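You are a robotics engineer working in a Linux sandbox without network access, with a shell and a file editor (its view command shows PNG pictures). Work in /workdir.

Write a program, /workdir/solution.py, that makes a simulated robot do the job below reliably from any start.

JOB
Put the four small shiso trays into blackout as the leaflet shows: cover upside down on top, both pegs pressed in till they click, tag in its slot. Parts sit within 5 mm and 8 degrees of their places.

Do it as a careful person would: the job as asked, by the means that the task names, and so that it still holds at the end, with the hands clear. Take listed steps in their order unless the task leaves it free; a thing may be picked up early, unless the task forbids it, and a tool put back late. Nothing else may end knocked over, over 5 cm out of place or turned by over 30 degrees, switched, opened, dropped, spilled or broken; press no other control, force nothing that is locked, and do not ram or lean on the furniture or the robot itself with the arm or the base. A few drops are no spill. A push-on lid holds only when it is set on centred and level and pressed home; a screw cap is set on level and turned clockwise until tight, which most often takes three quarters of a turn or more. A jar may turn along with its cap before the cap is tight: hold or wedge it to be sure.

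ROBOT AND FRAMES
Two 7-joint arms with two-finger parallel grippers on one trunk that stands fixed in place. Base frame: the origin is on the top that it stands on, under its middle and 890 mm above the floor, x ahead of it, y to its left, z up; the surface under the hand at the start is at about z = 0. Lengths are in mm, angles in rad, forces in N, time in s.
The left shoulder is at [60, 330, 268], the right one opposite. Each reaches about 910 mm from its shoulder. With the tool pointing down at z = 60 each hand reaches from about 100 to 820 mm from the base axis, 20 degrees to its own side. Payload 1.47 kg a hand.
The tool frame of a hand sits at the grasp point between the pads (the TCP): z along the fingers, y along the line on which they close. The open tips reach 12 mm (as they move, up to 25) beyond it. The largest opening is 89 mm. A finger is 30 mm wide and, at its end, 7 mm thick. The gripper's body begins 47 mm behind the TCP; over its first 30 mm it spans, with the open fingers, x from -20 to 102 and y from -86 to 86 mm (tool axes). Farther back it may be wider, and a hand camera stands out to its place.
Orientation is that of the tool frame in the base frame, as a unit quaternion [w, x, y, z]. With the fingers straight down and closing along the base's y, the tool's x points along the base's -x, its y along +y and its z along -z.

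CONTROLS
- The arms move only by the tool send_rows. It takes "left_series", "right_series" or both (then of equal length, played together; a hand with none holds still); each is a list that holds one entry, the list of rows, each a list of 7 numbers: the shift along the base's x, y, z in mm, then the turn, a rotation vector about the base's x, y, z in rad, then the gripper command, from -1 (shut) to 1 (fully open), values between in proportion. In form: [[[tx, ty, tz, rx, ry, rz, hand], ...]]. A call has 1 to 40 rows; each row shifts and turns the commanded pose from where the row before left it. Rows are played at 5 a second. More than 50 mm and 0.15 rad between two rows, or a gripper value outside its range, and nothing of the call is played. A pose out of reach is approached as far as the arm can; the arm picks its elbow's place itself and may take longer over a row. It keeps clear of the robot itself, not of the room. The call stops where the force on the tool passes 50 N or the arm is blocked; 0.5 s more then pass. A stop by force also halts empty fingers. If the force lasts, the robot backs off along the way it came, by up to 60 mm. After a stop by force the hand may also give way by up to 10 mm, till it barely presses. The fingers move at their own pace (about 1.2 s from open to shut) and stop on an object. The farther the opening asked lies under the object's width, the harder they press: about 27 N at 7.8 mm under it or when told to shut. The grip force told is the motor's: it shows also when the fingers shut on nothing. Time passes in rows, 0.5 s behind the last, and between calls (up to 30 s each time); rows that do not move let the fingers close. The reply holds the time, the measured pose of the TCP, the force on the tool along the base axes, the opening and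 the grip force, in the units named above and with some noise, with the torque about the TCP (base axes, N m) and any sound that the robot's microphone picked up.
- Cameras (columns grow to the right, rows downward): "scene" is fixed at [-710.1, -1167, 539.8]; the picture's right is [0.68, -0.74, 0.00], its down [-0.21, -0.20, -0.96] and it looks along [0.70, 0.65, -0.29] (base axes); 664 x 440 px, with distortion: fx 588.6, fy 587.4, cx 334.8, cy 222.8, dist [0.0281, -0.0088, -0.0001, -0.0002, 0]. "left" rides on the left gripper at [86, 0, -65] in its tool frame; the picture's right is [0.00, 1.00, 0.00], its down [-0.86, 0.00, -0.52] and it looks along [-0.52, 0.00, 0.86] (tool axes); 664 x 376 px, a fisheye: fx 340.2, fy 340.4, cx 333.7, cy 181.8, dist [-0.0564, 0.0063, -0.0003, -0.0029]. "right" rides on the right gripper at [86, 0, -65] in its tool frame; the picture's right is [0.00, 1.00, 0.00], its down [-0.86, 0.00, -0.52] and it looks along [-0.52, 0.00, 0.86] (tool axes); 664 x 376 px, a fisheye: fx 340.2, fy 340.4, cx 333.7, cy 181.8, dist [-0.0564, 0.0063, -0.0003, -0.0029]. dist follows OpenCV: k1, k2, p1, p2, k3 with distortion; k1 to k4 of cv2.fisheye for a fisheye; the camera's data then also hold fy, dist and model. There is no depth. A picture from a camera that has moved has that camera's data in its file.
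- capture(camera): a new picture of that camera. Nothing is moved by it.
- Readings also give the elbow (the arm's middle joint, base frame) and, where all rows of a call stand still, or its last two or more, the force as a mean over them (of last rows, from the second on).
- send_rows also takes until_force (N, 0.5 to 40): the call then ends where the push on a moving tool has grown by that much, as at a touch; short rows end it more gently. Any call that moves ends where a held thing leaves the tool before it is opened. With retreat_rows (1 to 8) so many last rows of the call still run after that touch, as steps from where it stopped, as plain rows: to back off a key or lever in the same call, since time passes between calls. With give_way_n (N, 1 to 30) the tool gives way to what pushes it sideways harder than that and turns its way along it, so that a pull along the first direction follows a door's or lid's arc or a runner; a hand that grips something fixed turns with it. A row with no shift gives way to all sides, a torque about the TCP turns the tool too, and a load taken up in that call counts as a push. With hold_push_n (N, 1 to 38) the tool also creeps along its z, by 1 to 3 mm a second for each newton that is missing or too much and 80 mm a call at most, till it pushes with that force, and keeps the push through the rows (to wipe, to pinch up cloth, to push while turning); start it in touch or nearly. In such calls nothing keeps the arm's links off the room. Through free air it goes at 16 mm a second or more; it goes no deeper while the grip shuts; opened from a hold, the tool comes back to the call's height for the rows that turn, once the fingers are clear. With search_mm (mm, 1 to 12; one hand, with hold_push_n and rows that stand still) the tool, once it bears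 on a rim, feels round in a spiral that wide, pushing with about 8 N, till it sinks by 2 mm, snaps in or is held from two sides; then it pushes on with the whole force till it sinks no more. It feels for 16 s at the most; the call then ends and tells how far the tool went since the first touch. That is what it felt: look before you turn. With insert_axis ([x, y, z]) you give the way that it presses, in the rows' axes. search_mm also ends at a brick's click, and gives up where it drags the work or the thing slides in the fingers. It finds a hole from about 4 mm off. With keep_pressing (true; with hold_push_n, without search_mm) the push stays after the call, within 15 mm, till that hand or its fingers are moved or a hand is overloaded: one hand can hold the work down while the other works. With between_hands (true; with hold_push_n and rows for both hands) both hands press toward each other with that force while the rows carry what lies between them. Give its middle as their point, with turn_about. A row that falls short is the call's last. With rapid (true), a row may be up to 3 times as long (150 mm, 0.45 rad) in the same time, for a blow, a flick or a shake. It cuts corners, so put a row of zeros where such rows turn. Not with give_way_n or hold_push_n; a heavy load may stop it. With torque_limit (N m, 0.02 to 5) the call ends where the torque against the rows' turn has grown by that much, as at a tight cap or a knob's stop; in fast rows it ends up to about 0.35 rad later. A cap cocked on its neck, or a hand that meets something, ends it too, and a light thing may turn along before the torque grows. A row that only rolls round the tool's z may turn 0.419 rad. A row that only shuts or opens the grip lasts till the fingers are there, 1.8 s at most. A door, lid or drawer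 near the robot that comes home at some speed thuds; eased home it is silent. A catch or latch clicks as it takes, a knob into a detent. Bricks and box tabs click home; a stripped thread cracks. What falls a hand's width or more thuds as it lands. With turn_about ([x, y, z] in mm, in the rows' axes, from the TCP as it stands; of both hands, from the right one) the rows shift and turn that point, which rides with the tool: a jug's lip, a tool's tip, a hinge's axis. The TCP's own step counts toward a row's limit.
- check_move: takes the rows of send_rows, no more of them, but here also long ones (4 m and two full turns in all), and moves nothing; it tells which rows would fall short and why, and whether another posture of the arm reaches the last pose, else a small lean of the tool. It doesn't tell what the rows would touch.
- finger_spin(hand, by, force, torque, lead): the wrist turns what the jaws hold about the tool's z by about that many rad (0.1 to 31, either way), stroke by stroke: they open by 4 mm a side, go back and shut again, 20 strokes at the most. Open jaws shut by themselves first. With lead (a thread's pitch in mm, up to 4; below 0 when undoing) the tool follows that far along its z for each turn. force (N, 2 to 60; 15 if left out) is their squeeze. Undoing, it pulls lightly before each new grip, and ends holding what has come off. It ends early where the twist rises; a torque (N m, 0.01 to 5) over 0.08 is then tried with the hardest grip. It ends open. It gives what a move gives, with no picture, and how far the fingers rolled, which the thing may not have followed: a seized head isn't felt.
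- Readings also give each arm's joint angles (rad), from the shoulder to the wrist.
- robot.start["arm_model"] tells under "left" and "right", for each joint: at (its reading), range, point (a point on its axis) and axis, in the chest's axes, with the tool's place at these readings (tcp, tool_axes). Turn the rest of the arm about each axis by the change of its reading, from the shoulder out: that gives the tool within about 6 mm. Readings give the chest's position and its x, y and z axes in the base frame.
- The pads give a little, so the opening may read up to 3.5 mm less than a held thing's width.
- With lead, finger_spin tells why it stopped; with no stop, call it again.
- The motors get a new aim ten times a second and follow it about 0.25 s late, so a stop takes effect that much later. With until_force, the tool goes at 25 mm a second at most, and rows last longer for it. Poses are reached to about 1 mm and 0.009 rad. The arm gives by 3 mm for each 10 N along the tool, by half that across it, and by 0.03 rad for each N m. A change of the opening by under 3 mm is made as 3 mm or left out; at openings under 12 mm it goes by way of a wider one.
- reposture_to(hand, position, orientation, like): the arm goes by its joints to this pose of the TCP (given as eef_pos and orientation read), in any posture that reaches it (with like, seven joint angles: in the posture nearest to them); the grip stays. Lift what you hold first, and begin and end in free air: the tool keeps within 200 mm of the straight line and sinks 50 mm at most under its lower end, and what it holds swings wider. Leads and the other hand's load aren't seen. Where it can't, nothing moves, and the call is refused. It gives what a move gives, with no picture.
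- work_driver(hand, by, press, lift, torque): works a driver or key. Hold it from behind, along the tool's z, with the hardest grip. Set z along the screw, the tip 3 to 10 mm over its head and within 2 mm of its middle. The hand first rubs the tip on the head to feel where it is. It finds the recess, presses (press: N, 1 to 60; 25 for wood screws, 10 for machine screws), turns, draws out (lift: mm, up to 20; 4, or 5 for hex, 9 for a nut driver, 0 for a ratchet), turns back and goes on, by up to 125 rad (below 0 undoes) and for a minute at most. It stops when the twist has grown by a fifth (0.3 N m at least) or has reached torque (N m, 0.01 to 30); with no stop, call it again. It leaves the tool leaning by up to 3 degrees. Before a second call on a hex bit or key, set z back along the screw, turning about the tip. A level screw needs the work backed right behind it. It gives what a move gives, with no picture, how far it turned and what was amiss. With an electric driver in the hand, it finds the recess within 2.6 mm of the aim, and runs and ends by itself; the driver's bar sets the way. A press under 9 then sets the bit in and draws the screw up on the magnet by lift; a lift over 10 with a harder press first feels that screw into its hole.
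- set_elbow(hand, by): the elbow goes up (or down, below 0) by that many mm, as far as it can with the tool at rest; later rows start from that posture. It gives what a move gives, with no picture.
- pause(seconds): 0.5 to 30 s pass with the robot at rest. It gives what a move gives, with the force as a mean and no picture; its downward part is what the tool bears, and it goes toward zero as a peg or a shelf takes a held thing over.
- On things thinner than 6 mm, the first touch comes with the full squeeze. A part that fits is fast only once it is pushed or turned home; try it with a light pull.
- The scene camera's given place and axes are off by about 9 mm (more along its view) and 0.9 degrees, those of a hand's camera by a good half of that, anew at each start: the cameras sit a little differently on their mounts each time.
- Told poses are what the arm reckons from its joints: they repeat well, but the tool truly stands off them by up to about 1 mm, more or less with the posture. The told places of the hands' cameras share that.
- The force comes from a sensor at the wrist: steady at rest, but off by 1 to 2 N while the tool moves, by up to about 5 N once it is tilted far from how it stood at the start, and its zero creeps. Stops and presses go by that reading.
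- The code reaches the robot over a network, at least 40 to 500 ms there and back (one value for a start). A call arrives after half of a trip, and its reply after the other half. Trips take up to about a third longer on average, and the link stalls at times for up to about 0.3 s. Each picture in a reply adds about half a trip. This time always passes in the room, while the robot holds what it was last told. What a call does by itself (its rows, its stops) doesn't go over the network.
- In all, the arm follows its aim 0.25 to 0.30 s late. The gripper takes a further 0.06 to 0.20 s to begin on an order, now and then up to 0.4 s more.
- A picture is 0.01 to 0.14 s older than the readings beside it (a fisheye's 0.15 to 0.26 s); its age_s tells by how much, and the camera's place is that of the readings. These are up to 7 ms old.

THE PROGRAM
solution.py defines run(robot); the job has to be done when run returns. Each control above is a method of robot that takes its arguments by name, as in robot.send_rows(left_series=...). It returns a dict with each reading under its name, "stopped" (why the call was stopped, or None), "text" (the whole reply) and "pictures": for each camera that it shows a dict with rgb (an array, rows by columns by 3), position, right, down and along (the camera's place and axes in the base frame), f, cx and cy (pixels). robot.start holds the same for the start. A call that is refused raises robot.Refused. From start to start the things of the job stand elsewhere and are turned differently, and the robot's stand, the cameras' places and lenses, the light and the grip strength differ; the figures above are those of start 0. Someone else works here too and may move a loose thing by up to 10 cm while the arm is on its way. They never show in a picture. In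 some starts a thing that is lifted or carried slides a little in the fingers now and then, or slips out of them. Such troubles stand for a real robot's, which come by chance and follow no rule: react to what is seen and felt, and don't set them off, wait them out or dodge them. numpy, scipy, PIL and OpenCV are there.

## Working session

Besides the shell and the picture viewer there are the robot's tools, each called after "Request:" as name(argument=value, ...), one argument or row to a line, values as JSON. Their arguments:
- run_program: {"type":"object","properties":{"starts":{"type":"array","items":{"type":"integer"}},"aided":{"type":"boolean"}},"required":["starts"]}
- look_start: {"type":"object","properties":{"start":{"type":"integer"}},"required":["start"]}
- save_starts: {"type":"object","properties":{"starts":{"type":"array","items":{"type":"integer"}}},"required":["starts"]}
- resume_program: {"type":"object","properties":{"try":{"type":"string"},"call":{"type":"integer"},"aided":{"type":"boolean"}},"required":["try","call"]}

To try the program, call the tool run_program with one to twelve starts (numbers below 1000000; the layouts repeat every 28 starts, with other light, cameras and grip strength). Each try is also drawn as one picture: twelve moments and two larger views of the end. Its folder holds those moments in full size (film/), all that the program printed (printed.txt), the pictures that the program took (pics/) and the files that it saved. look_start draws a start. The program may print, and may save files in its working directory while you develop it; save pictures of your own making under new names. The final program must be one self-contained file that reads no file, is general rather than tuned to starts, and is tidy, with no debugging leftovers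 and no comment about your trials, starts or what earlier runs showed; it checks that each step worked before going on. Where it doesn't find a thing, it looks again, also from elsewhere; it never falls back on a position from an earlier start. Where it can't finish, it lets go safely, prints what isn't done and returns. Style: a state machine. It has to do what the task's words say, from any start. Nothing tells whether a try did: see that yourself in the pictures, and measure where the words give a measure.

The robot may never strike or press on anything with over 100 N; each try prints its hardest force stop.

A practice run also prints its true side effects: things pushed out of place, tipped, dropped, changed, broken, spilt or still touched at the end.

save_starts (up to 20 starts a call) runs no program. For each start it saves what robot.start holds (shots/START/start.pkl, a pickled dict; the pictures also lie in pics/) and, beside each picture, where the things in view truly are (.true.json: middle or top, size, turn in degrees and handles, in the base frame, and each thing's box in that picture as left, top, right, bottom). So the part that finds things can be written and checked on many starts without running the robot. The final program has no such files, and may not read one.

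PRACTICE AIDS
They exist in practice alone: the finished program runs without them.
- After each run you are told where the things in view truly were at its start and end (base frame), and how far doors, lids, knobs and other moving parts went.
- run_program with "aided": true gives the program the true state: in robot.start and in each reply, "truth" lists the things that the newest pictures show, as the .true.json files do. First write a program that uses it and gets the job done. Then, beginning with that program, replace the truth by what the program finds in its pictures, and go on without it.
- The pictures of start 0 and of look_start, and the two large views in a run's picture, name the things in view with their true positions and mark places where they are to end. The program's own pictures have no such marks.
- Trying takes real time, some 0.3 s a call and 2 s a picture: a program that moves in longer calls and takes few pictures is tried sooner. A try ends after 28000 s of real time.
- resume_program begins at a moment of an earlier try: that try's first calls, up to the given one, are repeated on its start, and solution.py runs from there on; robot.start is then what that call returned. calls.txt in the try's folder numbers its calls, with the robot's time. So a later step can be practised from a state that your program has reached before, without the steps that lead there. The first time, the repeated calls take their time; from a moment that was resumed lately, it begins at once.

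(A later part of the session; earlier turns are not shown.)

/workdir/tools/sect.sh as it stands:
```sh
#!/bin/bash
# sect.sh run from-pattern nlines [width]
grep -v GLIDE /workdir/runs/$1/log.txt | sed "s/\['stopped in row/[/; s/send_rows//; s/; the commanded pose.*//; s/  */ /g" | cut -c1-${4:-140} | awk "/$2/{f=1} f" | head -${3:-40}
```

Request:
run_program(
  starts=[94,95,96,97,98,99,100,101],
  aided=true,
)

```text
start 94: the program ran to its end; ended at 1039 s after 647 calls; force stops 0; side effects: none; picture: runs/049_start94/film.png
truly, at the start (base frame, mm): square watering tray middle [331.0, -180.0, 28.0], turned -90.0 degrees; small shiso tray middle [285.0, 195.0, 40.0], turned -91.0 degrees; small shiso tray middle [423.0, 55.0, 40.0], turned 0.0 degrees; small shiso tray middle [262.0, 68.0, 40.0], turned 176.0 degrees; small shiso tray middle [427.0, 268.0, 39.0], turned -85.0 degrees; square cover tray middle [379.0, -572.0, 28.0], turned 179.0 degrees; crop tag middle [187.0, 200.0, 37.0], turned -90.0 degrees; rim peg middle [176.0, 2.0, 17.0], turned 95.0 degrees; rim peg middle [171.0, -142.0, 17.0], turned -128.0 degrees; misting bottle trigger middle [269.0, 358.0, 184.0], turned to -0.0 degrees (shut 0.0, open 20.0); blackout leaflet middle [595.0, -200.0, 133.0], turned -90.0 degrees; tray work board middle [325.0, -200.0, 17.0], turned -90.0 degrees; misting bottle middle [239.0, 363.0, 114.0], turned 170.0 degrees
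truly, at the end (base frame, mm): square watering tray middle [332.0, -179.0, 28.0], turned -90.0 degrees; square cover tray middle [341.0, -179.0, 68.0], turned 90.0 degrees; crop tag middle [153.0, 282.0, 6.0], turned 163.0 degrees; rim peg middle [340.0, -45.0, 54.0], turned -61.0 degrees; rim peg middle [341.0, -313.0, 54.0], turned 9.0 degrees; misting bottle trigger middle [269.0, 358.0, 184.0], turned to -0.0 degrees (shut 0.0, open 20.0); misting bottle middle [239.0, 363.0, 114.0], turned 170.0 degrees
truly, parts that move: misting bottle trigger turns from 0 (shut) to 20 (open) degrees: -0 at the start, -0 to -0 on the way, -0 at the end
peg_to_tray: the way has to be planned anew
place_tag: no way to take tag
place_tag: no way to take tag
place_tag: no way to take tag
place_tag: no way to take tag
place_tag: no way to take tag
place_tag: no way to take tag
Not done: tag

start 95: the program ran to its end; ended at 1438 s after 680 calls; force stops 0; side effects: none; picture: runs/049_start95/film.png
truly, at the start (base frame, mm): square watering tray middle [331.0, -180.0, 28.0], turned -90.0 degrees; small shiso tray middle [285.0, 195.0, 40.0], turned -91.0 degrees; small shiso tray middle [423.0, 55.0, 40.0], turned 0.0 degrees; small shiso tray middle [285.0, 55.0, 40.0], turned 91.0 degrees; small shiso tray middle [422.0, 270.0, 38.0], turned 14.0 degrees; square cover tray middle [298.0, -580.0, 28.0], turned -70.0 degrees; crop tag middle [187.0, 200.0, 37.0], turned -90.0 degrees; rim peg middle [187.0, 115.0, 29.0], turned -90.0 degrees; rim peg middle [187.0, 55.0, 29.0], turned -90.0 degrees; misting bottle trigger middle [269.0, 358.0, 184.0], turned to -0.0 degrees (shut 0.0, open 20.0); blackout leaflet middle [604.0, -219.0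, 133.0], turned -90.0 degrees; misting bottle middle [239.0, 363.0, 114.0], turned 170.0 degrees; tray work board middle [325.0, -200.0, 17.0], turned -90.0 degrees
truly, at the end (base frame, mm): square watering tray middle [329.0, -180.0, 28.0], turned -91.0 degrees; square cover tray middle [337.0, -180.0, 68.0], turned 89.0 degrees; crop tag middle [187.0, 200.0, 37.0], turned -90.0 degrees; rim peg middle [334.0, -314.0, 54.0], turned 167.0 degrees; rim peg middle [253.0, -375.0, 26.0], turned -59.0 degrees; tray work board middle [325.0, -200.0, 17.0], turned -90.0 degrees
truly, parts that move: misting bottle trigger turns from 0 (shut) to 20 (open) degrees: -0 at the start, -0 to -0 on the way, -0 at the end
peg_to_tray: the fingers met something above peg 2, 26 mm apart
place_peg: no way to take peg 2
place_peg: no way to take peg 2
place_peg: no way to take peg 2
place_peg: no way to take peg 2
place_peg: no way to take peg 2
place_peg: no way to take peg 2
Not done: peg 2, tag

start 96: the program ran to its end; ended at 1390 s after 714 calls; force stops 0; side effects: none; picture: runs/049_start96/film.png
truly, at the start (base frame, mm): square watering tray middle [246.0, -119.0, 28.0], turned -175.0 degrees; small shiso tray middle [281.0, 271.0, 40.0], turned -92.0 degrees; small shiso tray middle [416.0, 128.0, 40.0], turned -1.0 degrees; small shiso tray middle [278.0, 131.0, 40.0], turned 90.0 degrees; small shiso tray middle [476.0, 282.0, 40.0], turned 121.0 degrees; square cover tray middle [290.0, -515.0, 28.0], turned 70.0 degrees; crop tag middle [184.0, 278.0, 37.0], turned -91.0 degrees; rim peg middle [182.0, 193.0, 29.0], turned -91.0 degrees; rim peg middle [189.0, 83.0, 17.0], turned 155.0 degrees; blackout leaflet middle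 [602.0, -87.0, 133.0], turned -91.0 degrees; misting bottle trigger middle [269.0, 458.0, 184.0], turned to -0.0 degrees (shut 0.0, open 20.0); tray work board middle [312.0, -125.0, 17.0], turned -91.0 degrees; misting bottle middle [239.0, 463.0, 114.0], turned 170.0 degrees
truly, at the end (base frame, mm): square watering tray middle [243.0, -120.0, 28.0], turned -174.0 degrees; square cover tray middle [244.0, -129.0, 68.0], turned 6.0 degrees; crop tag middle [216.0, 156.0, 31.0], turned -114.0 degrees; rim peg middle [111.0, -142.0, 54.0], turned -113.0 degrees; rim peg middle [377.0, -115.0, 54.0], turned -167.0 degrees; misting bottle trigger middle [269.0, 458.0, 184.0], turned to -0.0 degrees (shut 0.0, open 20.0); tray work board middle [310.0, -125.0, 17.0], turned -91.0 degrees; misting bottle middle [239.0, 463.0, 114.0], turned 170.0 degrees
truly, parts that move: misting bottle trigger turns from 0 (shut) to 20 (open) degrees: -0 at the start, -0 to -0 on the way, -0 at the end
shift_part: the fingers missed peg 1, 0 mm apart
place_tag: no way to take tag
place_tag: no way to take tag
place_tag: no way to take tag
place_tag: no way to take tag
place_tag: no way to take tag
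place_tag: no way to take tag
Not done: tag

start 97: the program ran to its end; ended at 1095 s after 693 calls; force stops 1, the hardest at 50 N; side effects: none; picture: runs/049_start97/film.png
truly, at the start (base frame, mm): square watering tray middle [292.0, -189.0, 28.0], turned 9.0 degrees; small shiso tray middle [285.0, 195.0, 40.0], turned -91.0 degrees; small shiso tray middle [423.0, 55.0, 40.0], turned 0.0 degrees; small shiso tray middle [285.0, 55.0, 40.0], turned 91.0 degrees; small shiso tray middle [475.0, 245.0, 40.0], turned -166.0 degrees; square cover tray middle [342.0, -604.0, 28.0], turned 15.0 degrees; crop tag middle [187.0, 200.0, 37.0], turned -90.0 degrees; rim peg middle [187.0, 115.0, 29.0], turned -90.0 degrees; rim peg middle [186.0, -4.0, 17.0], turned -171.0 degrees; misting bottle trigger middle [269.0, 358.0, 184.0], turned to -0.0 degrees (shut 0.0, open 20.0); tray work board middle [325.0, -200.0, 17.0], turned -90.0 degrees; blackout leaflet middle [595.0, -200.0, 133.0], turned -90.0 degrees; misting bottle middle [239.0, 363.0, 114.0], turned 170.0 degrees
truly, at the end (base frame, mm): square watering tray middle [293.0, -187.0, 28.0], turned 10.0 degrees; square cover tray middle [291.0, -172.0, 68.0], turned -167.0 degrees; crop tag middle [187.0, 200.0, 37.0], turned -90.0 degrees; rim peg middle [453.0, -130.0, 17.0], turned -84.0 degrees; rim peg middle [160.0, -201.0, 54.0], turned -22.0 degrees; blackout leaflet middle [595.0, -200.0, 133.0], turned -90.0 degrees; tray work board middle [325.0, -200.0, 17.0], turned -90.0 degrees
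truly, parts that move: misting bottle trigger turns from 0 (shut) to 20 (open) degrees: -0 at the start, -0 to -0 on the way, -0 at the end
shift_part: the right hand fell short of its aim
shift_part: the right hand fell short of its aim
shift_part: the fingers met something above peg 2, 31 mm apart
shift_part: stopped in row 4 (right hand): the force on the tool passed its limit at 50 N (the readings are fr
shift_part: stopped in row 1 (right hand): the held thing left the tool; the commanded pose is now the measure
shift_part: the right hand fell short of its aim
Not done: peg 2, tag

start 98: the program ran to its end; ended at 1209 s after 688 calls; force stops 0; side effects: none; picture: runs/049_start98/film.png
truly, at the start (base frame, mm): square watering tray middle [331.0, -130.0, 28.0], turned -90.0 degrees; small shiso tray middle [285.0, 245.0, 40.0], turned -91.0 degrees; small shiso tray middle [423.0, 105.0, 40.0], turned 0.0 degrees; small shiso tray middle [285.0, 105.0, 40.0], turned 91.0 degrees; small shiso tray middle [460.0, 340.0, 37.0], turned -133.0 degrees; square cover tray middle [345.0, -541.0, 28.0], turned 157.0 degrees; crop tag middle [187.0, 250.0, 37.0], turned -90.0 degrees; rim peg middle [187.0, 165.0, 29.0], turned -90.0 degrees; rim peg middle [204.0, 77.0, 17.0], turned 98.0 degrees; blackout leaflet middle [595.0, -150.0, 133.0], turned -90.0 degrees; misting bottle trigger middle [269.0, 408.0, 184.0], turned to -0.0 degrees (shut 0.0, open 20.0); tray work board middle [325.0, -150.0, 17.0], turned -90.0 degrees; misting bottle middle [239.0, 413.0, 114.0], turned 170.0 degrees
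truly, at the end (base frame, mm): square watering tray middle [332.0, -130.0, 28.0], turned -90.0 degrees; square cover tray middle [341.0, -129.0, 68.0], turned 90.0 degrees; crop tag middle [187.0, 250.0, 37.0], turned -90.0 degrees; rim peg middle [232.0, 323.0, 19.0], turned 111.0 degrees; misting bottle trigger middle [269.0, 408.0, 184.0], turned to -0.0 degrees (shut 0.0, open 20.0); misting bottle middle [239.0, 413.0, 114.0], turned 170.0 degrees
truly, parts that move: misting bottle trigger turns from 0 (shut) to 20 (open) degrees: -0 at the start, -0 to -0 on the way, -0 at the end
place_peg: no way to take peg 1
place_peg: no way to take peg 1
place_peg: no way to take peg 1
place_peg: no way to take peg 1
place_peg: no way to take peg 1
place_peg: no way to take peg 1
Not done: peg 1, tag

start 99: the program ran to its end; ended at 1210 s after 588 calls; force stops 0; side effects: none; picture: runs/049_start99/film.png
truly, at the start (base frame, mm): square watering tray middle [326.0, -174.0, 28.0], turned -90.0 degrees; small shiso tray middle [283.0, 201.0, 40.0], turned -91.0 degrees; small shiso tray middle [420.0, 60.0, 40.0], turned 0.0 degrees; small shiso tray middle [282.0, 61.0, 40.0], turned 91.0 degrees; small shiso tray middle [414.0, 223.0, 40.0], turned 96.0 degrees; square cover tray middle [293.0, -509.0, 28.0], turned -161.0 degrees; crop tag middle [185.0, 207.0, 37.0], turned -90.0 degrees; rim peg middle [185.0, 122.0, 29.0], turned -90.0 degrees; rim peg middle [173.0, -81.0, 17.0], turned -147.0 degrees; misting bottle trigger middle [269.0, 358.0, 184.0], turned to -0.0 degrees (shut 0.0, open 20.0); misting bottle middle [239.0, 363.0, 114.0], turned 170.0 degrees; tray work board middle [320.0, -194.0, 17.0], turned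 -90.0 degrees; blackout leaflet middle [595.0, -200.0, 133.0], turned -90.0 degrees
truly, at the end (base frame, mm): square watering tray middle [327.0, -174.0, 28.0], turned -90.0 degrees; square cover tray middle [335.0, -174.0, 68.0], turned 90.0 degrees; crop tag middle [185.0, 207.0, 37.0], turned -90.0 degrees; rim peg middle [335.0, -308.0, 54.0], turned 44.0 degrees; rim peg middle [40.0, -49.0, 9.0], turned -124.0 degrees; tray work board middle [320.0, -194.0, 17.0], turned -90.0 degrees; misting bottle trigger middle [269.0, 358.0, 184.0], turned to -0.0 degrees (shut 0.0, open 20.0)
truly, parts that move: misting bottle trigger turns from 0 (shut) to 20 (open) degrees: -0 at the start, -0 to -0 on the way, -0 at the end
shift_part: the right hand fell short of its aim
place_peg: no way to take peg 1
place_peg: no way to take peg 1
place_peg: no way to take peg 1
Not done: peg 1, tag

start 100: the program ran to its end; ended at 770 s after 420 calls; force stops 0; side effects: none; picture: runs/049_start100/film.png
truly, at the start (base frame, mm): square watering tray middle [307.0, -137.0, 28.0], turned 100.0 degrees; small shiso tray middle [282.0, 239.0, 40.0], turned -92.0 degrees; small shiso tray middle [419.0, 98.0, 40.0], turned -1.0 degrees; small shiso tray middle [281.0, 99.0, 40.0], turned 90.0 degrees; small shiso tray middle [419.0, 221.0, 40.0], turned -89.0 degrees; square cover tray middle [287.0, -501.0, 28.0], turned -110.0 degrees; crop tag middle [184.0, 245.0, 37.0], turned -91.0 degrees; rim peg middle [183.0, 160.0, 29.0], turned -91.0 degrees; rim peg middle [183.0, 100.0, 29.0], turned -91.0 degrees; misting bottle trigger middle [269.0, 408.0, 184.0], turned to -0.0 degrees (shut 0.0, open 20.0); misting bottle middle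 [239.0, 413.0, 114.0], turned 170.0 degrees; blackout leaflet middle [599.0, -135.0, 133.0], turned -90.0 degrees; tray work board middle [318.0, -156.0, 17.0], turned -91.0 degrees
truly, at the end (base frame, mm): square watering tray middle [307.0, -137.0, 28.0], turned 100.0 degrees; small shiso tray middle [362.0, -184.0, 46.0], turned 10.0 degrees; small shiso tray middle [344.0, -75.0, 46.0], turned -80.0 degrees; square cover tray middle [286.0, -141.0, 70.0], turned 95.0 degrees; crop tag middle [184.0, 245.0, 37.0], turned -91.0 degrees; rim peg middle [360.0, 11.0, 26.0], turned -85.0 degrees; rim peg middle [489.0, -8.0, 9.0], turned -4.0 degrees; blackout leaflet middle [599.0, -135.0, 133.0], turned -90.0 degrees; tray work board middle [318.0, -156.0, 17.0], turned -91.0 degrees; misting bottle trigger middle [269.0, 408.0, 184.0], turned to -0.0 degrees (shut 0.0, open 20.0); misting bottle middle [239.0, 413.0, 114.0], turned 170.0 degrees
truly, parts that move: misting bottle trigger turns from 0 (shut) to 20 (open) degrees: -0 at the start, -0 to -0 on the way, -0 at the end
place_peg: no way to take peg 2
place_peg: no way to take peg 2
place_peg: no way to take peg 2
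place_peg: no way to take peg 2
place_peg: no way to take peg 2
place_peg: no way to take peg 2
Not done: peg 1, peg 2, tag

start 101: the program ran to its end; ended at 1817 s after 1161 calls; force stops 0; side effects: dark peg on the floor; picture: runs/049_start101/film.png
truly, at the start (base frame, mm): square watering tray middle [286.0, 259.0, 28.0], turned 1.0 degrees; small shiso tray middle [282.0, 624.0, 40.0], turned -92.0 degrees; small shiso tray middle [416.0, 480.0, 40.0], turned -1.0 degrees; small shiso tray middle [279.0, 484.0, 40.0], turned 90.0 degrees; small shiso tray middle [440.0, 720.0, 36.0], turned 10.0 degrees; square cover tray middle [244.0, -68.0, 28.0], turned -6.0 degrees; crop tag middle [184.0, 631.0, 37.0], turned -91.0 degrees; rim peg middle [172.0, 584.0, 17.0], turned -125.0 degrees; rim peg middle [118.0, 475.0, 9.0], turned -114.0 degrees; misting bottle middle [239.0, 763.0, 114.0], turned 170.0 degrees; tray work board middle [312.0, 228.0, 17.0], turned -91.0 degrees; blackout leaflet middle [597.0, 260.0, 133.0], turned -89.0 degrees
truly, at the end (base frame, mm): square watering tray middle [283.0, 257.0, 28.0], turned 2.0 degrees; small shiso tray middle [228.0, 316.0, 46.0], turned -88.0 degrees; small shiso tray middle [335.0, 321.0, 46.0], turned 92.0 degrees; square cover tray middle [292.0, 233.0, 69.0], turned -167.0 degrees; crop tag middle [172.0, 627.0, 37.0], turned -91.0 degrees; rim peg middle [475.0, 359.0, 11.0], turned -109.0 degrees; misting bottle middle [239.0, 763.0, 114.0], turned 170.0 degrees
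truly, parts that move: misting bottle trigger turns from 0 (shut) to 20 (open) degrees: -0 at the start, -0 to -0 on the way, -0 at the end
seat_pot: the fingers missed purple, 0 mm apart
peg_to_tray: peg 1 does not find its hole
shift_part: stopped in row 7 (left hand): the held thing left the tool; the commanded pose is now the measured
Not done: peg 1, peg 2, tag
```

```bash
cd /workdir && for s in 94 95 96 97 98 99 100 101; do echo "--- $s: $(grep -c DROP runs/049_start$s/log.txt) drops"; grep DROP runs/049_start$s/log.txt | tail -1 | cut -c1-150;  n=$(grep -n DROP runs/049_start$s/log.txt | tail -1 | cut -d: -f1); tail -n +$n runs/049_start$s/log.txt | grep -E "found|see " | head -2 | cut -c1-140; done
```

```text
--- 94: 7 drops
DROP tag [189.0, 257.0, 236.0] [([153.0, 282.0, 6.0], 163.0, 90)]
   found 60 True 0.9 92 tag [159.5, 305.2, 1.1] yaw 161 tilt 90 ERR [-0.8, -0.7, -4.8] ttilt 90
   see 61  tag [160.5, 305.2, 1.8] yaw 179 tilt 90 ERR [0.1, -0.6, -4.2] ttilt 90 moved 1.3
--- 95: 3 drops
DROP peg 2 [409.0, -330.0, 189.0] [([334.0, -314.0, 54.0], 167.0, 0), ([253.0, -375.0, 26.0], -59.0, 180)]
   found 83 True 0.75 36 peg 2 [252.3, -374.8, 26.0] yaw 35 tilt 180 ERR [-0.7, 0.2, 0.0] ttilt 180
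   see 84  peg 2 [252.2, -374.5, 26.0] yaw 34 tilt 180 ERR [-0.8, 0.5, 0.0] ttilt 180 moved 0.3
--- 96: 7 drops
DROP tag [238.0, 137.0, 145.0] [([216.0, 156.0, 31.0], -114.0, 90)]
   found 67 True 0.81 92 tag [235.1, 140.2, 31.1] yaw 51 tilt 90 ERR [-0.1, 0.1, 0.1] ttilt 90
   see 68  tag [235.1, 140.2, 31.1] yaw 51 tilt 90 ERR [-0.1, 0.1, 0.1] ttilt 90 moved 0.0
--- 97: 6 drops
DROP peg 2 [537.0, -131.0, 260.0] [([453.0, -130.0, 17.0], -84.0, 90), ([159.0, -200.0, 54.0], -24.0, 1)]
   found 56 True 0.77 45 peg 2 [454.1, -130.2, 17.0] yaw 1 tilt 90 ERR [1.1, -0.2, 0.0] ttilt 90
   see 57  peg 2 [453.6, -130.4, 17.0] yaw -172 tilt 90 ERR [0.6, -0.4, 0.0] ttilt 90 moved 0.5
--- 98: 4 drops
DROP peg 1 [257.0, 302.0, 266.0] [([342.0, -264.0, 55.0], -171.0, 1), ([232.0, 323.0, 19.0], 111.0, 144)]
   found 80 True 0.81 126 peg 1 [233.0, 322.4, 20.2] yaw -34 tilt 145 ERR [1.0, -0.6, 1.2] ttilt 144
   see 81  peg 1 [232.8, 322.3, 20.2] yaw -37 tilt 145 ERR [0.8, -0.7, 1.2] ttilt 144 moved 0.2
--- 99: 5 drops
DROP peg 1 [127.0, -104.0, 98.0] [([176.0, -139.0, 17.0], -148.0, 90), ([40.0, -47.0, 16.0], -43.0, 116)]
   found 53 True 0.68 266 peg 1 [39.4, -48.3, 9.0] yaw -56 tilt 90 ERR [-0.6, 0.7, 0.0] ttilt 90
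   see 54  peg 2 [175.8, -137.6, 17.0] yaw -55 tilt 90 ERR [-0.2, 1.4, 0.0] ttilt 90 moved 1.0
--- 100: 3 drops
DROP peg 1 [450.0, 22.0, 280.0] [([360.0, 11.0, 26.0], -85.0, 180), ([489.0, -8.0, 9.0], -4.0, 90)]
   found 44 True 0.7 123 peg 1 [489.8, -7.5, 9.0] yaw -95 tilt 90 ERR [0.8, 0.5, 0.0] ttilt 90
   see 45  peg 2 [360.2, 11.6, 26.0] yaw 157 tilt 180 ERR [0.2, 0.6, -0.0] ttilt 180 moved 0.4
--- 101: 2 drops
DROP peg 1 [526.0, 347.0, 229.0] [([172.0, 584.0, 17.0], -125.0, 90), ([481.0, 359.0, 11.0], -114.0, 97)]
   found 45 True 0.75 86 peg 1 [480.3, 359.7, 9.0] yaw -18 tilt 90 ERR [-0.7, 0.7, -2.0] ttilt 97
   see 46  peg 2 [170.9, 583.6, 17.0] yaw -38 tilt 90 ERR [-1.1, -0.4, 0.0] ttilt 90 moved 0.5
```

```bash
cd /workdir && n=$(grep -n DROP runs/049_start97/log.txt | tail -1 | cut -d: -f1); tail -n +$n runs/049_start97/log.txt | grep -v GLIDE | sed "s/\['stopped in row/[/; s/send_rows//; s/; the commanded pose.*//; s/  */ /g" | cut -c1-150 | head -70;  tools/sect.sh 049_start101 "DROP peg 1 .526" 400 150 | grep -v "args \[[-0-9.]*, [-0-9.]*\]$" | grep -B12 -A3 "held thing" | head -40
```

```text
DROP peg 2 [537.0, -131.0, 260.0] [([453.0, -130.0, 17.0], -84.0, 90), ([159.0, -200.0, 54.0], -24.0, 1)]
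peg_to_tray: test
== recover peg 2 885.2
== find_again peg 2 888.3
 plan right 0.2 tilt 25 args [1.57, 0.0]
 found 56 True 0.77 45 peg 2 [454.1, -130.2, 17.0] yaw 1 tilt 90 ERR [1.1, -0.2, 0.0] ttilt 90
== place_peg peg 2 896.3
== shift_part peg 2 896.3
 plan right 2.1 tilt 0 args [3.0, 0.0]
 see 57 peg 2 [453.6, -130.4, 17.0] yaw -172 tilt 90 ERR [0.6, -0.4, 0.0] ttilt 90 moved 0.5
 right 910.0 [442.6, -134.4, 68.6] F [-1.7, -3.7, 16.9] w 32.5 []
 right 911.3 [444.2, -132.0, 65.0] F [5.6, -2.1, 20.1] w 32.5 []
shift_part: the right hand fell short of its aim
== recover peg 2 911.3
 right 912.6 [444.1, -132.0, 65.0] F [5.5, -2.2, 20.1] w 32.5 []
 plan right 0.1 tilt 25 args [0.79, 0.0]
 see 58 peg 2 [454.3, -130.0, 17.0] yaw -170 tilt 90 ERR [1.3, -0.0, 0.0] ttilt 90 moved 0.7
== place_peg peg 2 922.1
== shift_part peg 2 922.1
 plan right 1.9 tilt 0 args [3.0, 0.0]
 see 59 peg 2 [453.9, -130.5, 17.0] yaw -170 tilt 90 ERR [0.9, -0.5, 0.0] ttilt 90 moved 0.6
 right 932.9 [442.8, -134.8, 69.0] F [-1.1, -4.2, 17.0] w 31.9 []
 right 934.1 [445.2, -132.3, 64.8] F [6.6, -2.4, 20.4] w 31.9 []
shift_part: the right hand fell short of its aim
== recover peg 2 934.1
 right 935.4 [445.2, -132.3, 64.8] F [6.5, -2.4, 20.4] w 31.9 []
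 plan right 0.2 tilt 25 args [0.79, 0.0]
 see 60 peg 2 [453.8, -130.2, 17.0] yaw -169 tilt 90 ERR [0.8, -0.2, 0.0] ttilt 90 moved 0.3
== place_peg peg 2 946.4
== shift_part peg 2 946.4
 plan right 1.8 tilt 0 args [3.0, 0.0]
 see 61 peg 2 [453.5, -130.1, 17.0] yaw -169 tilt 90 ERR [0.5, -0.1, 0.0] ttilt 90 moved 0.3
 right 957.2 [441.4, -133.3, 68.6] F [-1.7, -3.6, 17.1] w 31.9 []
 right 958.5 [444.7, -132.6, 64.3] F [5.3, -1.3, 19.8] w 31.9 []
 right 5 959.7 [446.5, -131.1, 59.8] F [0.9, 0.5, 0.9] w 30.8 [ 3 (right hand): TOUCH']
shift_part: the fingers met something above peg 2, 31 mm apart
== recover peg 2 959.7
== find_again peg 2 962.6
 plan right 0.2 tilt 25 args [0.79, 0.0]
 found 62 True 0.78 46 peg 2 [453.9, -130.0, 17.0] yaw -12 tilt 90 ERR [0.9, -0.0, 0.0] ttilt 90
== place_peg peg 2 970.8
== shift_part peg 2 970.8
 plan right 2.0 tilt 0 args [3.0, 0.0]
 see 63 MISSED cover [293.0, -190.9, 48.0] yaw -86 tilt 180 ERR [4.0, -21.9, -0.0] ttilt 180 moved 0.0
 see 63 peg 2 [453.7, -130.2, 17.0] yaw -167 tilt 90 ERR [0.7, -0.2, 0.0] ttilt 90 moved 0.3
 right 983.8 [439.6, -132.6, 77.8] F [-0.5, -0.2, 4.1] w 30.8 [ 4 (right hand): the force on the tool passed its limit at 50 N (the readings are from 
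shift_part: stopped in row 4 (right hand): the force on the tool passed its limit at 50 N (the readings are from after the stop)
== recover peg 2 983.8
 plan right 0.1 tilt 25 args [0.79, 0.0]
 see 64 MISSED cover [293.0, -190.9, 48.0] yaw -86 tilt 180 ERR [3.0, -22.9, -0.0] ttilt 180 moved 0.0
 see 64 peg 2 [453.9, -130.2, 17.0] yaw -165 tilt 90 ERR [0.9, -0.2, 0.0] ttilt 90 moved 0.2
== find_again cover 993.8
 plan left 0.3 tilt 25 args [4.71, 0.0]
 plan left 0.4 tilt 20 args [0.79, 0.79]
 plan right 0.3 tilt 20 args [2.6, 0.79]
 found 67 True 0.77 645 cover [289.8, -168.8, 48.0] yaw -76 tilt 180 ERR [-0.2, -0.8, -0.0] ttilt 180
== place_peg peg 2 1038.4
== shift_part peg 2 1038.4
 plan right 2.0 tilt 0 args [3.0, 0.0]
 see 68 peg 2 [453.5, -130.0, 17.0] yaw -169 tilt 90 ERR [0.5, -0.0, 0.0] ttilt 90 moved 0.5
 right 1055.0 [441.3, -130.6, 71.0] F [-2.3, 1.6, 19.9] w 31.5 []
 right 1056.2 [445.9, -130.7, 69.4] F [-2.8, 1.6, 6.5] w 33.2 [ 1 (right hand): the held thing left the tool
shift_part: stopped in row 1 (right hand): the held thing left the tool
== recover peg 2 1056.2
 right 1057.4 [445.9, -130.7, 68.8] F [-2.6, 1.7, 6.2] w 33.2 []
 plan right 0.2 tilt 25 args [0.79, 0.0]
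 see 69 peg 2 [453.9, -130.1, 17.0] yaw -169 tilt 90 ERR [0.9, -0.1, 0.0] ttilt 90 moved 0.4
== place_peg peg 2 1067.3
== shift_part peg 2 1067.3
 plan right 1.9 tilt 0 args [7.0, 0.0]
DROP peg 1 [526.0, 347.0, 229.0] [([172.0, 584.0, 17.0], -125.0, 90), ([481.0, 359.0, 11.0], -114.0, 97)]
peg_to_tray: test
== recover peg 1 731.1
== find_again peg 1 734.2
 found 45 True 0.75 86 peg 1 [480.3, 359.7, 9.0] yaw -18 tilt 90 ERR [-0.7, 0.7, -2.0] ttilt 97
== place_peg peg 1 745.7
== shift_part peg 2 745.7
 see 46 peg 2 [170.9, 583.6, 17.0] yaw -38 tilt 90 ERR [-1.1, -0.4, 0.0] ttilt 90 moved 0.5
 left 5 767.0 [174.8, 581.5, 39.3] F [0.1, 0.3, 0.1] w 37.7 []
 left 768.7 [176.9, 582.1, 39.8] F [5.7, 1.2, 0.3] w 25.5 []
 left 770.4 [173.6, 580.9, 103.8] F [0.2, 0.4, 0.5] w 0.0 [ 7 (left hand): the held thing left the tool
shift_part: stopped in row 7 (left hand): the held thing left the tool
== recover peg 2 770.4
 left 773.9 [173.1, 580.5, 169.0] F [0.0, 0.2, 0.2] w 38.1 ['heard: thud']
== find_again peg 2 773.9
```

```bash
cd /workdir && wc -l src/*.py && cat src/f_plans.py
```

```text
   135 src/a_head.py
   395 src/b_arm.py
   251 src/c_parts.py
   120 src/d_shapes.py
   504 src/e_eyes.py
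   338 src/f_plans.py
   435 src/g_job.py
  2178 total


# ---------------------------------------------------------------- planning the steps
# The choice of each option is a function that gives its path for the scene as last seen.

# By how much the fingers open wider than what they are to grip.
PLAY = {"pot": 26, "cover": 14.5, "peg": 8, "tag": 11}
POT_OPENING, EAR_OPENING = KNOB_WIDTH + PLAY["pot"], EAR_WIDTH + PLAY["cover"]
LOADS = {"pot": POT_SPHERES, "cover": COVER_SPHERES, "peg": PEG_SPHERES, "tag": TAG_SPHERES}
READY, CARRY_HEIGHT = 65.0, 100.0
# Pinched by an ear, the cover turns in the fingers under its weight; friction holds it between two angles.
DROOP, HANGING = 64 * DEG, 97 * DEG
# Pinched deep by upright fingers, it sags by this much and locks.
SAG = 20 * DEG
COVER_HANG, TRIP_OVERLAP = EAR_END + HOLE, 5.0
RAISED, TRIPPED = 6, 11
EASY = 3.3
Flip = collections.namedtuple("Flip", "sign lean half tilt drag reach end last_tilt skew long_way bends height")


def option(path_of, penalty, *arguments):
    def choice():
        return path_of(*arguments)
    choice.arguments = arguments
    return choice, choice(), penalty


def visit(tool):
    """Tool poses: ready, at work, withdrawn."""
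    return [shifted(tool, Z * READY), tool, shifted(tool, Z * READY)]


def pick_and_place(start, goal, grasp, lift, detour=0.0):
    """Tool poses: ready, grasp, lifted, on the way, over the goal, at the goal, withdrawn."""
    first, last = compose(start, grasp), compose(goal, grasp)
    up, over = (shifted(tool, Z * max(lift - part[0][2], 45)) for tool, part in ((first, start), (last, goal)))
    return [shifted(first, Z * READY), first, up, shifted(between(up, over, 0.5), X * detour), over, last, shifted(last, Z * READY)]


def raising(cover, lean, tilt, drag):
    """Stations (cover, grasp angle) on which its +y ear is lifted round the other one, which follows by `drag`, till it hangs.

    The fingers start `tilt` off upright, leaning away from the cover, and end leaning by `lean` toward its open side."""
    (position, axes), up = cover, cover[1][2, 2] > 0
    sense, droop = (1, DROOP) if up else (-1, np.pi - HANGING)
    foot = position + axes @ (vec(0, -158, -TRAY_DEPTH) if up else vec(0, -EAR_END, 0))
    chord, out = position + axes @ PIVOT - foot, unit(axes[:, 1] * [1, 1, 0])
    slope, rise, roll = np.arcsin(unit(chord)[2]), np.arcsin(axes[2, 1]), -np.arctan(axes[2, 0] / axes[2, 2])
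    first = np.clip(sense * (90 * DEG - tilt - rise), -112 * DEG, 35 * DEG)
    stations = [(cover, first)]
    for fraction, free in ((0.35, False), (0.7, False), (1, False), (1, True)):
        angle = slope + max(droop - slope, 0) * fraction
        length = np.interp(fraction, [0, 1], [np.linalg.norm(chord), COVER_HANG + 12])
        pivot = foot + (out * np.cos(angle) + Z * np.sin(angle)) * length + out * drag * fraction
        if free:
            pivot[2] = max(foot[2], 75 if leans(cover) else BOARD_TOP) + COVER_HANG + 25
        grasp = np.clip(first - sense * (angle - rise), -90 * DEG, 35 * DEG)
        stations.append((raised(pivot, -out * sense, angle if up else np.pi - angle, roll * (1 - fraction)), grasp))
    return stations + [(raised(pivot, -out * sense, HANGING), hanging_grasp(lean))]


def hanging_grasp(lean):
    return lean + 90 * DEG - HANGING


def laying(tray, lean, end, tilt, skew):
    """Stations on which the hanging cover trips over the end of one ear of the tray and comes down toward `end`.

    With `skew` it comes down turned about that ear's hole."""
    facing = turn(Z * skew) @ tray[1][:, 1] * end
    trip, stations = tray[0] - tray[1][:, 1] * end * HOLE - facing * (EAR_END - HOLE), []
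    for angle, back in zip(vec(83, 83, 68, 52, 36, 22, 10, abs(skew) / DEG / 8) * DEG, (22, 0, 0, 0, 0, 0, 0, 0)):
        length = COVER_HANG - np.interp(angle / DEG, [20, 60], [0, TRIP_OVERLAP])
        pivot = trip + (facing * np.cos(angle) + Z * np.sin(angle)) * length + (Z * np.cos(angle) - facing * np.sin(angle)) * EAR_THICK / 2
        grasp = np.interp(angle / DEG, [0, 83], [tilt - 90 * DEG, hanging_grasp(lean)])
        stations.append((raised(pivot - facing * back, facing, np.pi - angle), grasp))
    return stations


def swing_between(a, b, long_way):
    swing = wrap(bearing(b[1][:, 2]) - bearing(a[1][:, 2]))
    return swing - 2 * np.pi * np.sign(swing) * long_way


def carrying(first, last, long_way, bends, height):
    """Stations between two hanging ones, with the cover's lower end at `height`.

    `bends` has two rows (x, y, turn) by which the way leaves the straight one."""
    (a, angle), (b, _) = first, last
    swing = swing_between(a, b, long_way)
    return [((vec(*(a[0] + (b[0] - a[0]) * f)[:2] + bend[:2], height + EAR_END), turn(Z * (swing * f + bend[2])) @ a[1]), angle)
            for f, bend in zip((0, 1 / 3, 2 / 3, 1), np.pad(bends, ((1, 1), (0, 0))))]


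def ear_path(stations, sign, reach=EAR_REACH):
    poses = [compose(pose, ear_grasp(angle, sign, reach)) for pose, angle in stations]
    return [shifted(poses[0], Z * READY), *poses, shifted(poses[-1], Z * READY)]


def peg_pinches():
    """Sets of (grasp, penalty) by which a lying peg is moved as it lies, each with the width that it grips; the plainest first."""
    for tilt, angle in itertools.product(vec(0, 25, 45) * DEG, vec(0, 90, 20, -20, 75, 105, 40, -40) * DEG):
        offsets = (0, -6, 6, -11, 11) if tilt == 0 else (0, -3, 3)
        yield [(peg_pinch(angle + half, offset, tilt, sign), abs(offset) / 25 + abs(np.sin(2 * angle)))
               for offset in offsets for sign in (1, -1) for half in ((0, np.pi) if tilt else (0,))], np.ptp(peg_outline(angle))


def tag_pinches(flat):
    """The same for the tag: by the plate's edges or by the stem if it lies flat, else by its faces."""
    if not flat:
        yield [(compose(level([0, 0, 0], half), standing_tag_grasp(tilt * DEG, sign)), 0)
               for tilt in (0, 20, 50, 75, 90) for half in (0, np.pi) for sign in (1, -1)], TAG_THICK
    for tilts in ((0,), (20, -20), (40, -40)) if flat else ():
        yield [(lying_tag_grasp(tilt * DEG, sign), 0) for tilt in tilts for sign in (1, -1)], TAG_WIDTH
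        yield [(lying_tag_grasp(tilt * DEG, sign, np.interp(tilt, [-20, 0, 20], [8, 5, 17]), STEM_WIDTH), 0.5) for tilt in tilts for sign in (1, -1)], STEM_WIDTH


def room_for(spheres, obstacles):
    return min((box.distance(spheres[:, :3]) - spheres[:, 3]).min() for box in obstacles)


def cheapest(plans, count=6):
    return list(itertools.islice(plans, count))


def cost_of(pair):
    return pair[0].cost + pair[1].cost + 0.1 * np.abs(pair[0].exit - pair[1].entry).max()


class Planner:
    """Finds clear paths for each step, cheapest first."""

    def __init__(self, link, scene):
        self.link, self.scene = link, scene
        self.arms = list(link.arms.values())

    def either_arm(self, options, obstacles, opening, guesses=8):
        return sorted((p for arm in self.arms for p in arm.plans(options, obstacles, opening, guesses=guesses)), key=lambda p: p.cost)

    def transfers(self, options, obstacles, opening, load_of):
        """The best ways to carry a part along paths from `pick_and_place`."""
        return cheapest(p for p in self.either_arm(options, obstacles, opening) if p.carries(load_of(p), 2, 4, obstacles))

    def view(self, arms, target, distance, azimuths, slants):
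        """Ways to have a hand's camera look at a point, so far off the vertical; the azimuth is the side on which it rides."""
        def path(azimuth, slant):
            axes = turn(Z * azimuth) @ turn(Y * (slant - CAMERA_SLANT)) @ np.diag([1.0, -1.0, -1.0])
            return [(target - axes @ (CAMERA_PLACE + distance * CAMERA_AIM), axes)]

        options = [option(path, k / 2, azimuth * DEG, slant * DEG) for azimuth in azimuths for k, slant in enumerate(slants)]
        return sorted((p for arm in arms for p in arm.plans(options, self.scene.obstacles(), FULL_OPENING, guesses=16)), key=lambda p: p.cost)

    def pot(self, colour):
        scene = self.scene

        def path(azimuth, tilt, sign, quarter, detour):
            grasp = compose(level([0, 0, 0], azimuth), knob_grasp(tilt, sign))
            return pick_and_place(scene[colour], spun(scene.seat(colour), quarter), grasp, CARRY_HEIGHT, detour)

        def load_of(plan):
            return placed(POT_SPHERES, compose(inverse(plan.path[1]), scene[colour]))

        twist = yaw_of(scene[colour]) - yaw_of(scene["tray"])
        quarters = [q for q in np.arange(4) * 90 * DEG if abs(wrap(q - twist)) < 130 * DEG]
        for tilts, detours in (([0], [0, -80]), ([0, 25 * DEG], [0, 110]), ([0, 25 * DEG, 40 * DEG], [-150, 0, 200])):
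            options = [option(path, tilt + abs(detour) / 400 + 0.2 * abs(wrap(quarter - twist)), azimuth, tilt, sign, quarter, detour)
                       for azimuth in np.arange(0, 360, 30) * DEG for tilt in tilts for sign in ((1, -1) if tilt else (1,))
                       for quarter in quarters for detour in detours]
            plans = self.transfers(options, scene.obstacles(colour), POT_OPENING, load_of)
            if plans and (plans[0].cost < 1.6 or len(tilts) > 1):
                break
        return plans

    def lay_downs(self):
        """Each (arm, sign, lean, end, tilt, skew) with which the hanging cover can be laid on the tray."""
        obstacles, found = self.scene.obstacles("ears", "cover"), []
        for skews in ([0], [-5 * DEG, 5 * DEG], [-10 * DEG, 10 * DEG]):
            for arm, sign, lean in itertools.product(self.arms, (1, -1), vec(-20, 5, 30) * DEG):
                options = [(way, ear_path(laying(self.scene["tray"], lean, *way), sign)[1:], 0)
                           for way in itertools.product((1, -1), (0, 25 * DEG), skews)]
                load = placed(COVER_SPHERES, inverse(ear_grasp(hanging_grasp(lean), sign)))
                ways = {p.choice for p in arm.plans(options, obstacles, EAR_OPENING, guesses=20) if p.carries(load, 0, 1, [])}
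                found += [(arm, sign, lean, *way) for way in sorted(ways)]
            if found:
                break
        return found

    def raisings(self, covers, arm, sign, lean, drags=(0,)):
        """Plans to raise the cover from any of these poses; their choice is (index, half turn, tilt, drag, reach of the fingers)."""
        if covers[0][1][2, 2] > 0:
            tilts, reaches = (55, 65, 35, 80) if leans(covers[0]) else (55, 65), (EAR_REACH,)
        else:
            tilts, reaches = (0, 25, 50) if leans(covers[0]) else (0, 25), (EAR_REACH, 5.5, 2.8)
        options = [((k, half, tilt, drag, reach), ear_path(raising(spun(covers[k], half), lean, tilt, drag), sign, reach)[:-1], (tilt - tilts[0] * DEG))
                   for k, half, tilt, drag, reach in itertools.product(range(len(covers)), (0, np.pi), vec(*tilts) * DEG, drags, reaches)]
        return arm.plans(options, self.scene.obstacles("ears", "cover"), EAR_OPENING, guesses=20 if len(covers) == 1 else 4)

    def cover(self, lay_downs, drags=(0,), rounds=8):
        """Ways to raise the cover by an ear till it hangs, carry it over and lay it down with the open side on the tray."""
        scene, rng = self.scene, self.link.rng
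        obstacles, hindrances = scene.obstacles("ears", "cover"), scene.obstacles("cover") + ROBOT_STAND

        def stations(flip):
            rise = raising(spun(scene["cover"], flip.half), flip.lean, flip.tilt, flip.drag)
            fall = laying(scene["tray"], flip.lean, flip.end, flip.last_tilt, flip.skew)
            return rise + carrying(rise[-1], fall[0], flip.long_way, flip.bends, flip.height) + fall

        def path(flip):
            return ear_path(stations(flip), flip.sign, flip.reach)

        def free(poses):
            swept = [placed(COVER_SPHERES, between(a, b, f)) for a, b in zip(poses, poses[1:]) for f in np.linspace(0, 1, 5)]
            return room_for(np.vstack(swept), hindrances) > 0

        def clear_of_arms(plan):
            flip, = plan.choice.arguments
            return plan.carries(placed(COVER_SPHERES, inverse(ear_grasp(hanging_grasp(flip.lean), flip.sign))), RAISED, TRIPPED, [])

        ends = []
        for grip, falls in itertools.groupby(lay_downs, lambda way: way[:3]):
            deepest = {way[:3]: way for way in sorted(p.choice[1:] for p in self.raisings([scene["cover"]], *grip, drags))}
            ends += [(*grip, *rise, *fall[3:]) for fall in falls for rise in deepest.values()]
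        plans = []
        for attempt in range(rounds if ends else 0):
            bends = (rng.normal(0, 1, (2, 3)) * vec(70, 50, 0.4) + vec(30, 0, 0)) * (attempt % 4 > 0)
            options = {arm: [] for arm in self.arms}
            for (arm, *way), long_way in itertools.product(ends, (False, True)):
                for height in (40, 100, 160):
                    flip = Flip(*way, long_way, bends, height)
                    poses = [pose for pose, _ in stations(flip)[RAISED - 1:TRIPPED]]
                    swing = abs(swing_between(poses[0], poses[-1], long_way))
                    if swing < 4.8 and free(poses[:-1]):
                        length = sum(np.linalg.norm(a[0] - b[0]) for a, b in zip(poses, poses[1:])) + 3 * abs(flip.drag)
                        options[arm].append(option(path, swing / 5 + length / 800 + (flip.tilt + flip.last_tilt - 1) * 1.2 + EAR_REACH - flip.reach, flip))
                        break
            for arm in self.arms:
                plans += cheapest(filter(clear_of_arms, arm.plans(options[arm], obstacles, EAR_OPENING)), 2)
            if plans and min(p.cost for p in plans) < 2.8 + 0.15 * attempt:
                break
        return sorted(plans, key=lambda p: p.cost)

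    def free_spots(self, name, xs, yaws, room):
        """Poses on the board with room to spare for a lying peg, the open cover, or the tag as it rests now."""
        scene, part = self.scene, self.scene[name]
        axes = LYING if name in PEGS else np.eye(3) if name == "cover" else scene.resting(name, part)[1]
        spots = [scene.resting(name, compose(scene["board"], (vec(x, y, 0), turn(Z * yaw) @ axes)))
                 for x in xs for y in np.arange(-420, 421, 60) for yaw in yaws]
        others = scene.obstacles(name, "board") + [box.placed(scene["board"]) for box in BULK["board"] if box is not BOARD]
        return [spot for spot in spots if room_for(placed(LOADS[kind(name)], spot), others) > room
                and np.linalg.norm(spot[0] - part[0]) + 100 * np.linalg.norm(rotvec(spot[1] @ part[1].T)) > 25]

    def cover_shift(self, lay_downs):
        """Ways to carry the cover, open side up, to a place from which it can be laid on the tray."""
        scene, now = self.scene, self.scene["cover"]
        spots = self.free_spots("cover", (-20, 30), np.arange(0, 180, 22.5) * DEG, 12)
        ease = {}
        for grip in {way[:3] for way in lay_downs} if spots else ():
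            for p in self.raisings(spots, *grip):
                ease[p.choice[0]] = min(p.cost, ease.get(p.choice[0], np.inf))

        def path(k, half, goal_half, sign, lift):
            grasp = ear_grasp(90 * DEG, sign, 11, -3.5)
            return pick_and_place(spun(scene["cover"], half), spun(spots[k], goal_half), grasp, lift)

        def load_of(plan):
            held = inverse(ear_grasp(90 * DEG, plan.choice.arguments[3], 11, -3.5))
            sagging = compose(held, (PIVOT - turn(X * SAG) @ PIVOT, turn(X * SAG)))
            return np.vstack([placed(COVER_SPHERES, held), placed(COVER_SPHERES, sagging)])

        best = sorted(ease, key=lambda k: ease[k] + np.linalg.norm(spots[k][0] - now[0]) / 500)
        for k in best[:14]:
            options = [option(path, abs(wrap(yaw_of(now) + half - yaw_of(spots[k]) - goal_half)) / 3 + lift / 200, k, half, goal_half, sign, lift)
                       for half in (0, np.pi) for goal_half in (0, np.pi) for sign in (1, -1) for lift in (170, 235)]
            plans = self.transfers(options, scene.obstacles("ears", "cover"), EAR_OPENING, load_of)
            if plans and Planner(self.link, Scene(scene, cover=spots[k])).cover(lay_downs, rounds=4):
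                return plans
        return []

    def fetch_and_set(self, name, goal, grasps, width, pick_turns=((0, 0),), place_turns=((0, 0),)):
        """Pairs of plans that take a small part and set it at `goal()`; the arm may change its posture in between.

        `grasps` are pairs (grasp, penalty); the turns are pairs (angle about the part's z, penalty)."""
        def fetch(k, angle):
            return visit(compose(spun(self.scene[name], angle), grasps[k][0]))

        def deliver(k, angle):
            return visit(compose(spun(goal(), angle), grasps[k][0]))

        obstacles, opening, pairs = self.scene.obstacles(name, "ears"), width + PLAY[kind(name)], []
        for arm in self.arms:
            options = [option(fetch, cost + grasps[k][1], k, angle) for k in range(len(grasps)) for angle, cost in pick_turns]
            picks = arm.plans(options, obstacles, opening)
            for k in {p.choice.arguments[0] for p in picks}:
                places = arm.plans([option(deliver, cost, k, angle) for angle, cost in place_turns], obstacles, opening)
                pairs += itertools.product(cheapest((p for p in picks if p.choice.arguments[0] == k), 3), cheapest(places, 3))
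        return sorted(pairs, key=cost_of)

    def upright(self, name, goal):
        """Ways to stand a peg or the tag in the hole where it has the pose `goal()` once it is home."""
        def grasps(grasp, tilts, penalty):
            return [(grasp(tilt * DEG, sign), tilt * penalty) for tilt in tilts for sign in (1, -1)]

        standing = stands(self.scene[name])
        if name == "tag":
            turns = [(0, 0), (np.pi, 0)]
            if lies(self.scene[name]):
                return self.fetch_and_set(name, goal, grasps(lying_tag_grasp, (32, 45, 56), 0), TAG_WIDTH, place_turns=turns)
            return self.fetch_and_set(name, goal, grasps(standing_tag_grasp, (0, 20, 35, 50, 62), 1 / 40), TAG_THICK, turns, turns)
        ways = grasps(standing_peg_grasp, (0, 22, 45), 1 / 30) if standing else grasps(lying_peg_grasp, (32, 45), 0)
        pick_turns = [(angle * DEG, 0) for angle in (range(0, 360, 30) if standing else [0])]
        place_turns = [(angle * DEG, abs(angle) / 80) for angle in range(-120, 121, 20)]
        return self.fetch_and_set(name, lambda: shifted(goal(), Z * PEG_PROUD), ways, HEAD_WIDTH, pick_turns, place_turns)

    def shift(self, name, goal):
        """Ways to lay a peg or the tag at a place from which it can be stood at `goal()`."""
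        spots = self.free_spots(name, (-50, 30), np.arange(0, 360, 90) * DEG, 70)
        spots.sort(key=lambda spot: np.linalg.norm(spot[0] - goal()[0]) + np.linalg.norm(spot[0] - self.scene[name][0]) / 2)
        onward = ((spot, Planner(self.link, Scene(self.scene, **{name: spot})).upright(name, goal)) for spot in spots[:32])
        for spot in cheapest((spot for spot, pairs in onward if pairs and cost_of(pairs[0]) < EASY - 0.3), 1):
            if name in PEGS and self.scene[name][1][2, 2] < -0.5:
                grasps = [(compose(ON_ITS_HEAD, standing_peg_grasp(45 * DEG, sign)), 0) for sign in (1, -1)]
                return self.fetch_and_set(name, lambda: shifted(spot, Z * 9), grasps, HEAD_WIDTH, [(k * 30 * DEG, 0) for k in range(12)])
            pairs = []
            for grasps, width in tag_pinches(lies(self.scene[name])) if name == "tag" else peg_pinches():
                pairs += self.fetch_and_set(name, lambda: spot, grasps, width)
                if pairs and min(map(cost_of, pairs)) < EASY:
                    break
            return sorted(pairs, key=cost_of)
        return []

    def press(self, name, end):
        """Ways to press on the head of a peg that stands in its hole."""
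        def path(azimuth, tilt, sign):
            return visit(compose(spun(self.scene.hole(end), azimuth), peg_press(tilt, sign)))

        options = [option(path, tilt / 15, azimuth * DEG, tilt * DEG, sign)
                   for azimuth in range(-120, 121, 30) for tilt in (0, 20, 40) for sign in (1, -1)]
        return cheapest(self.either_arm(options, self.scene.obstacles(name), 0))
```

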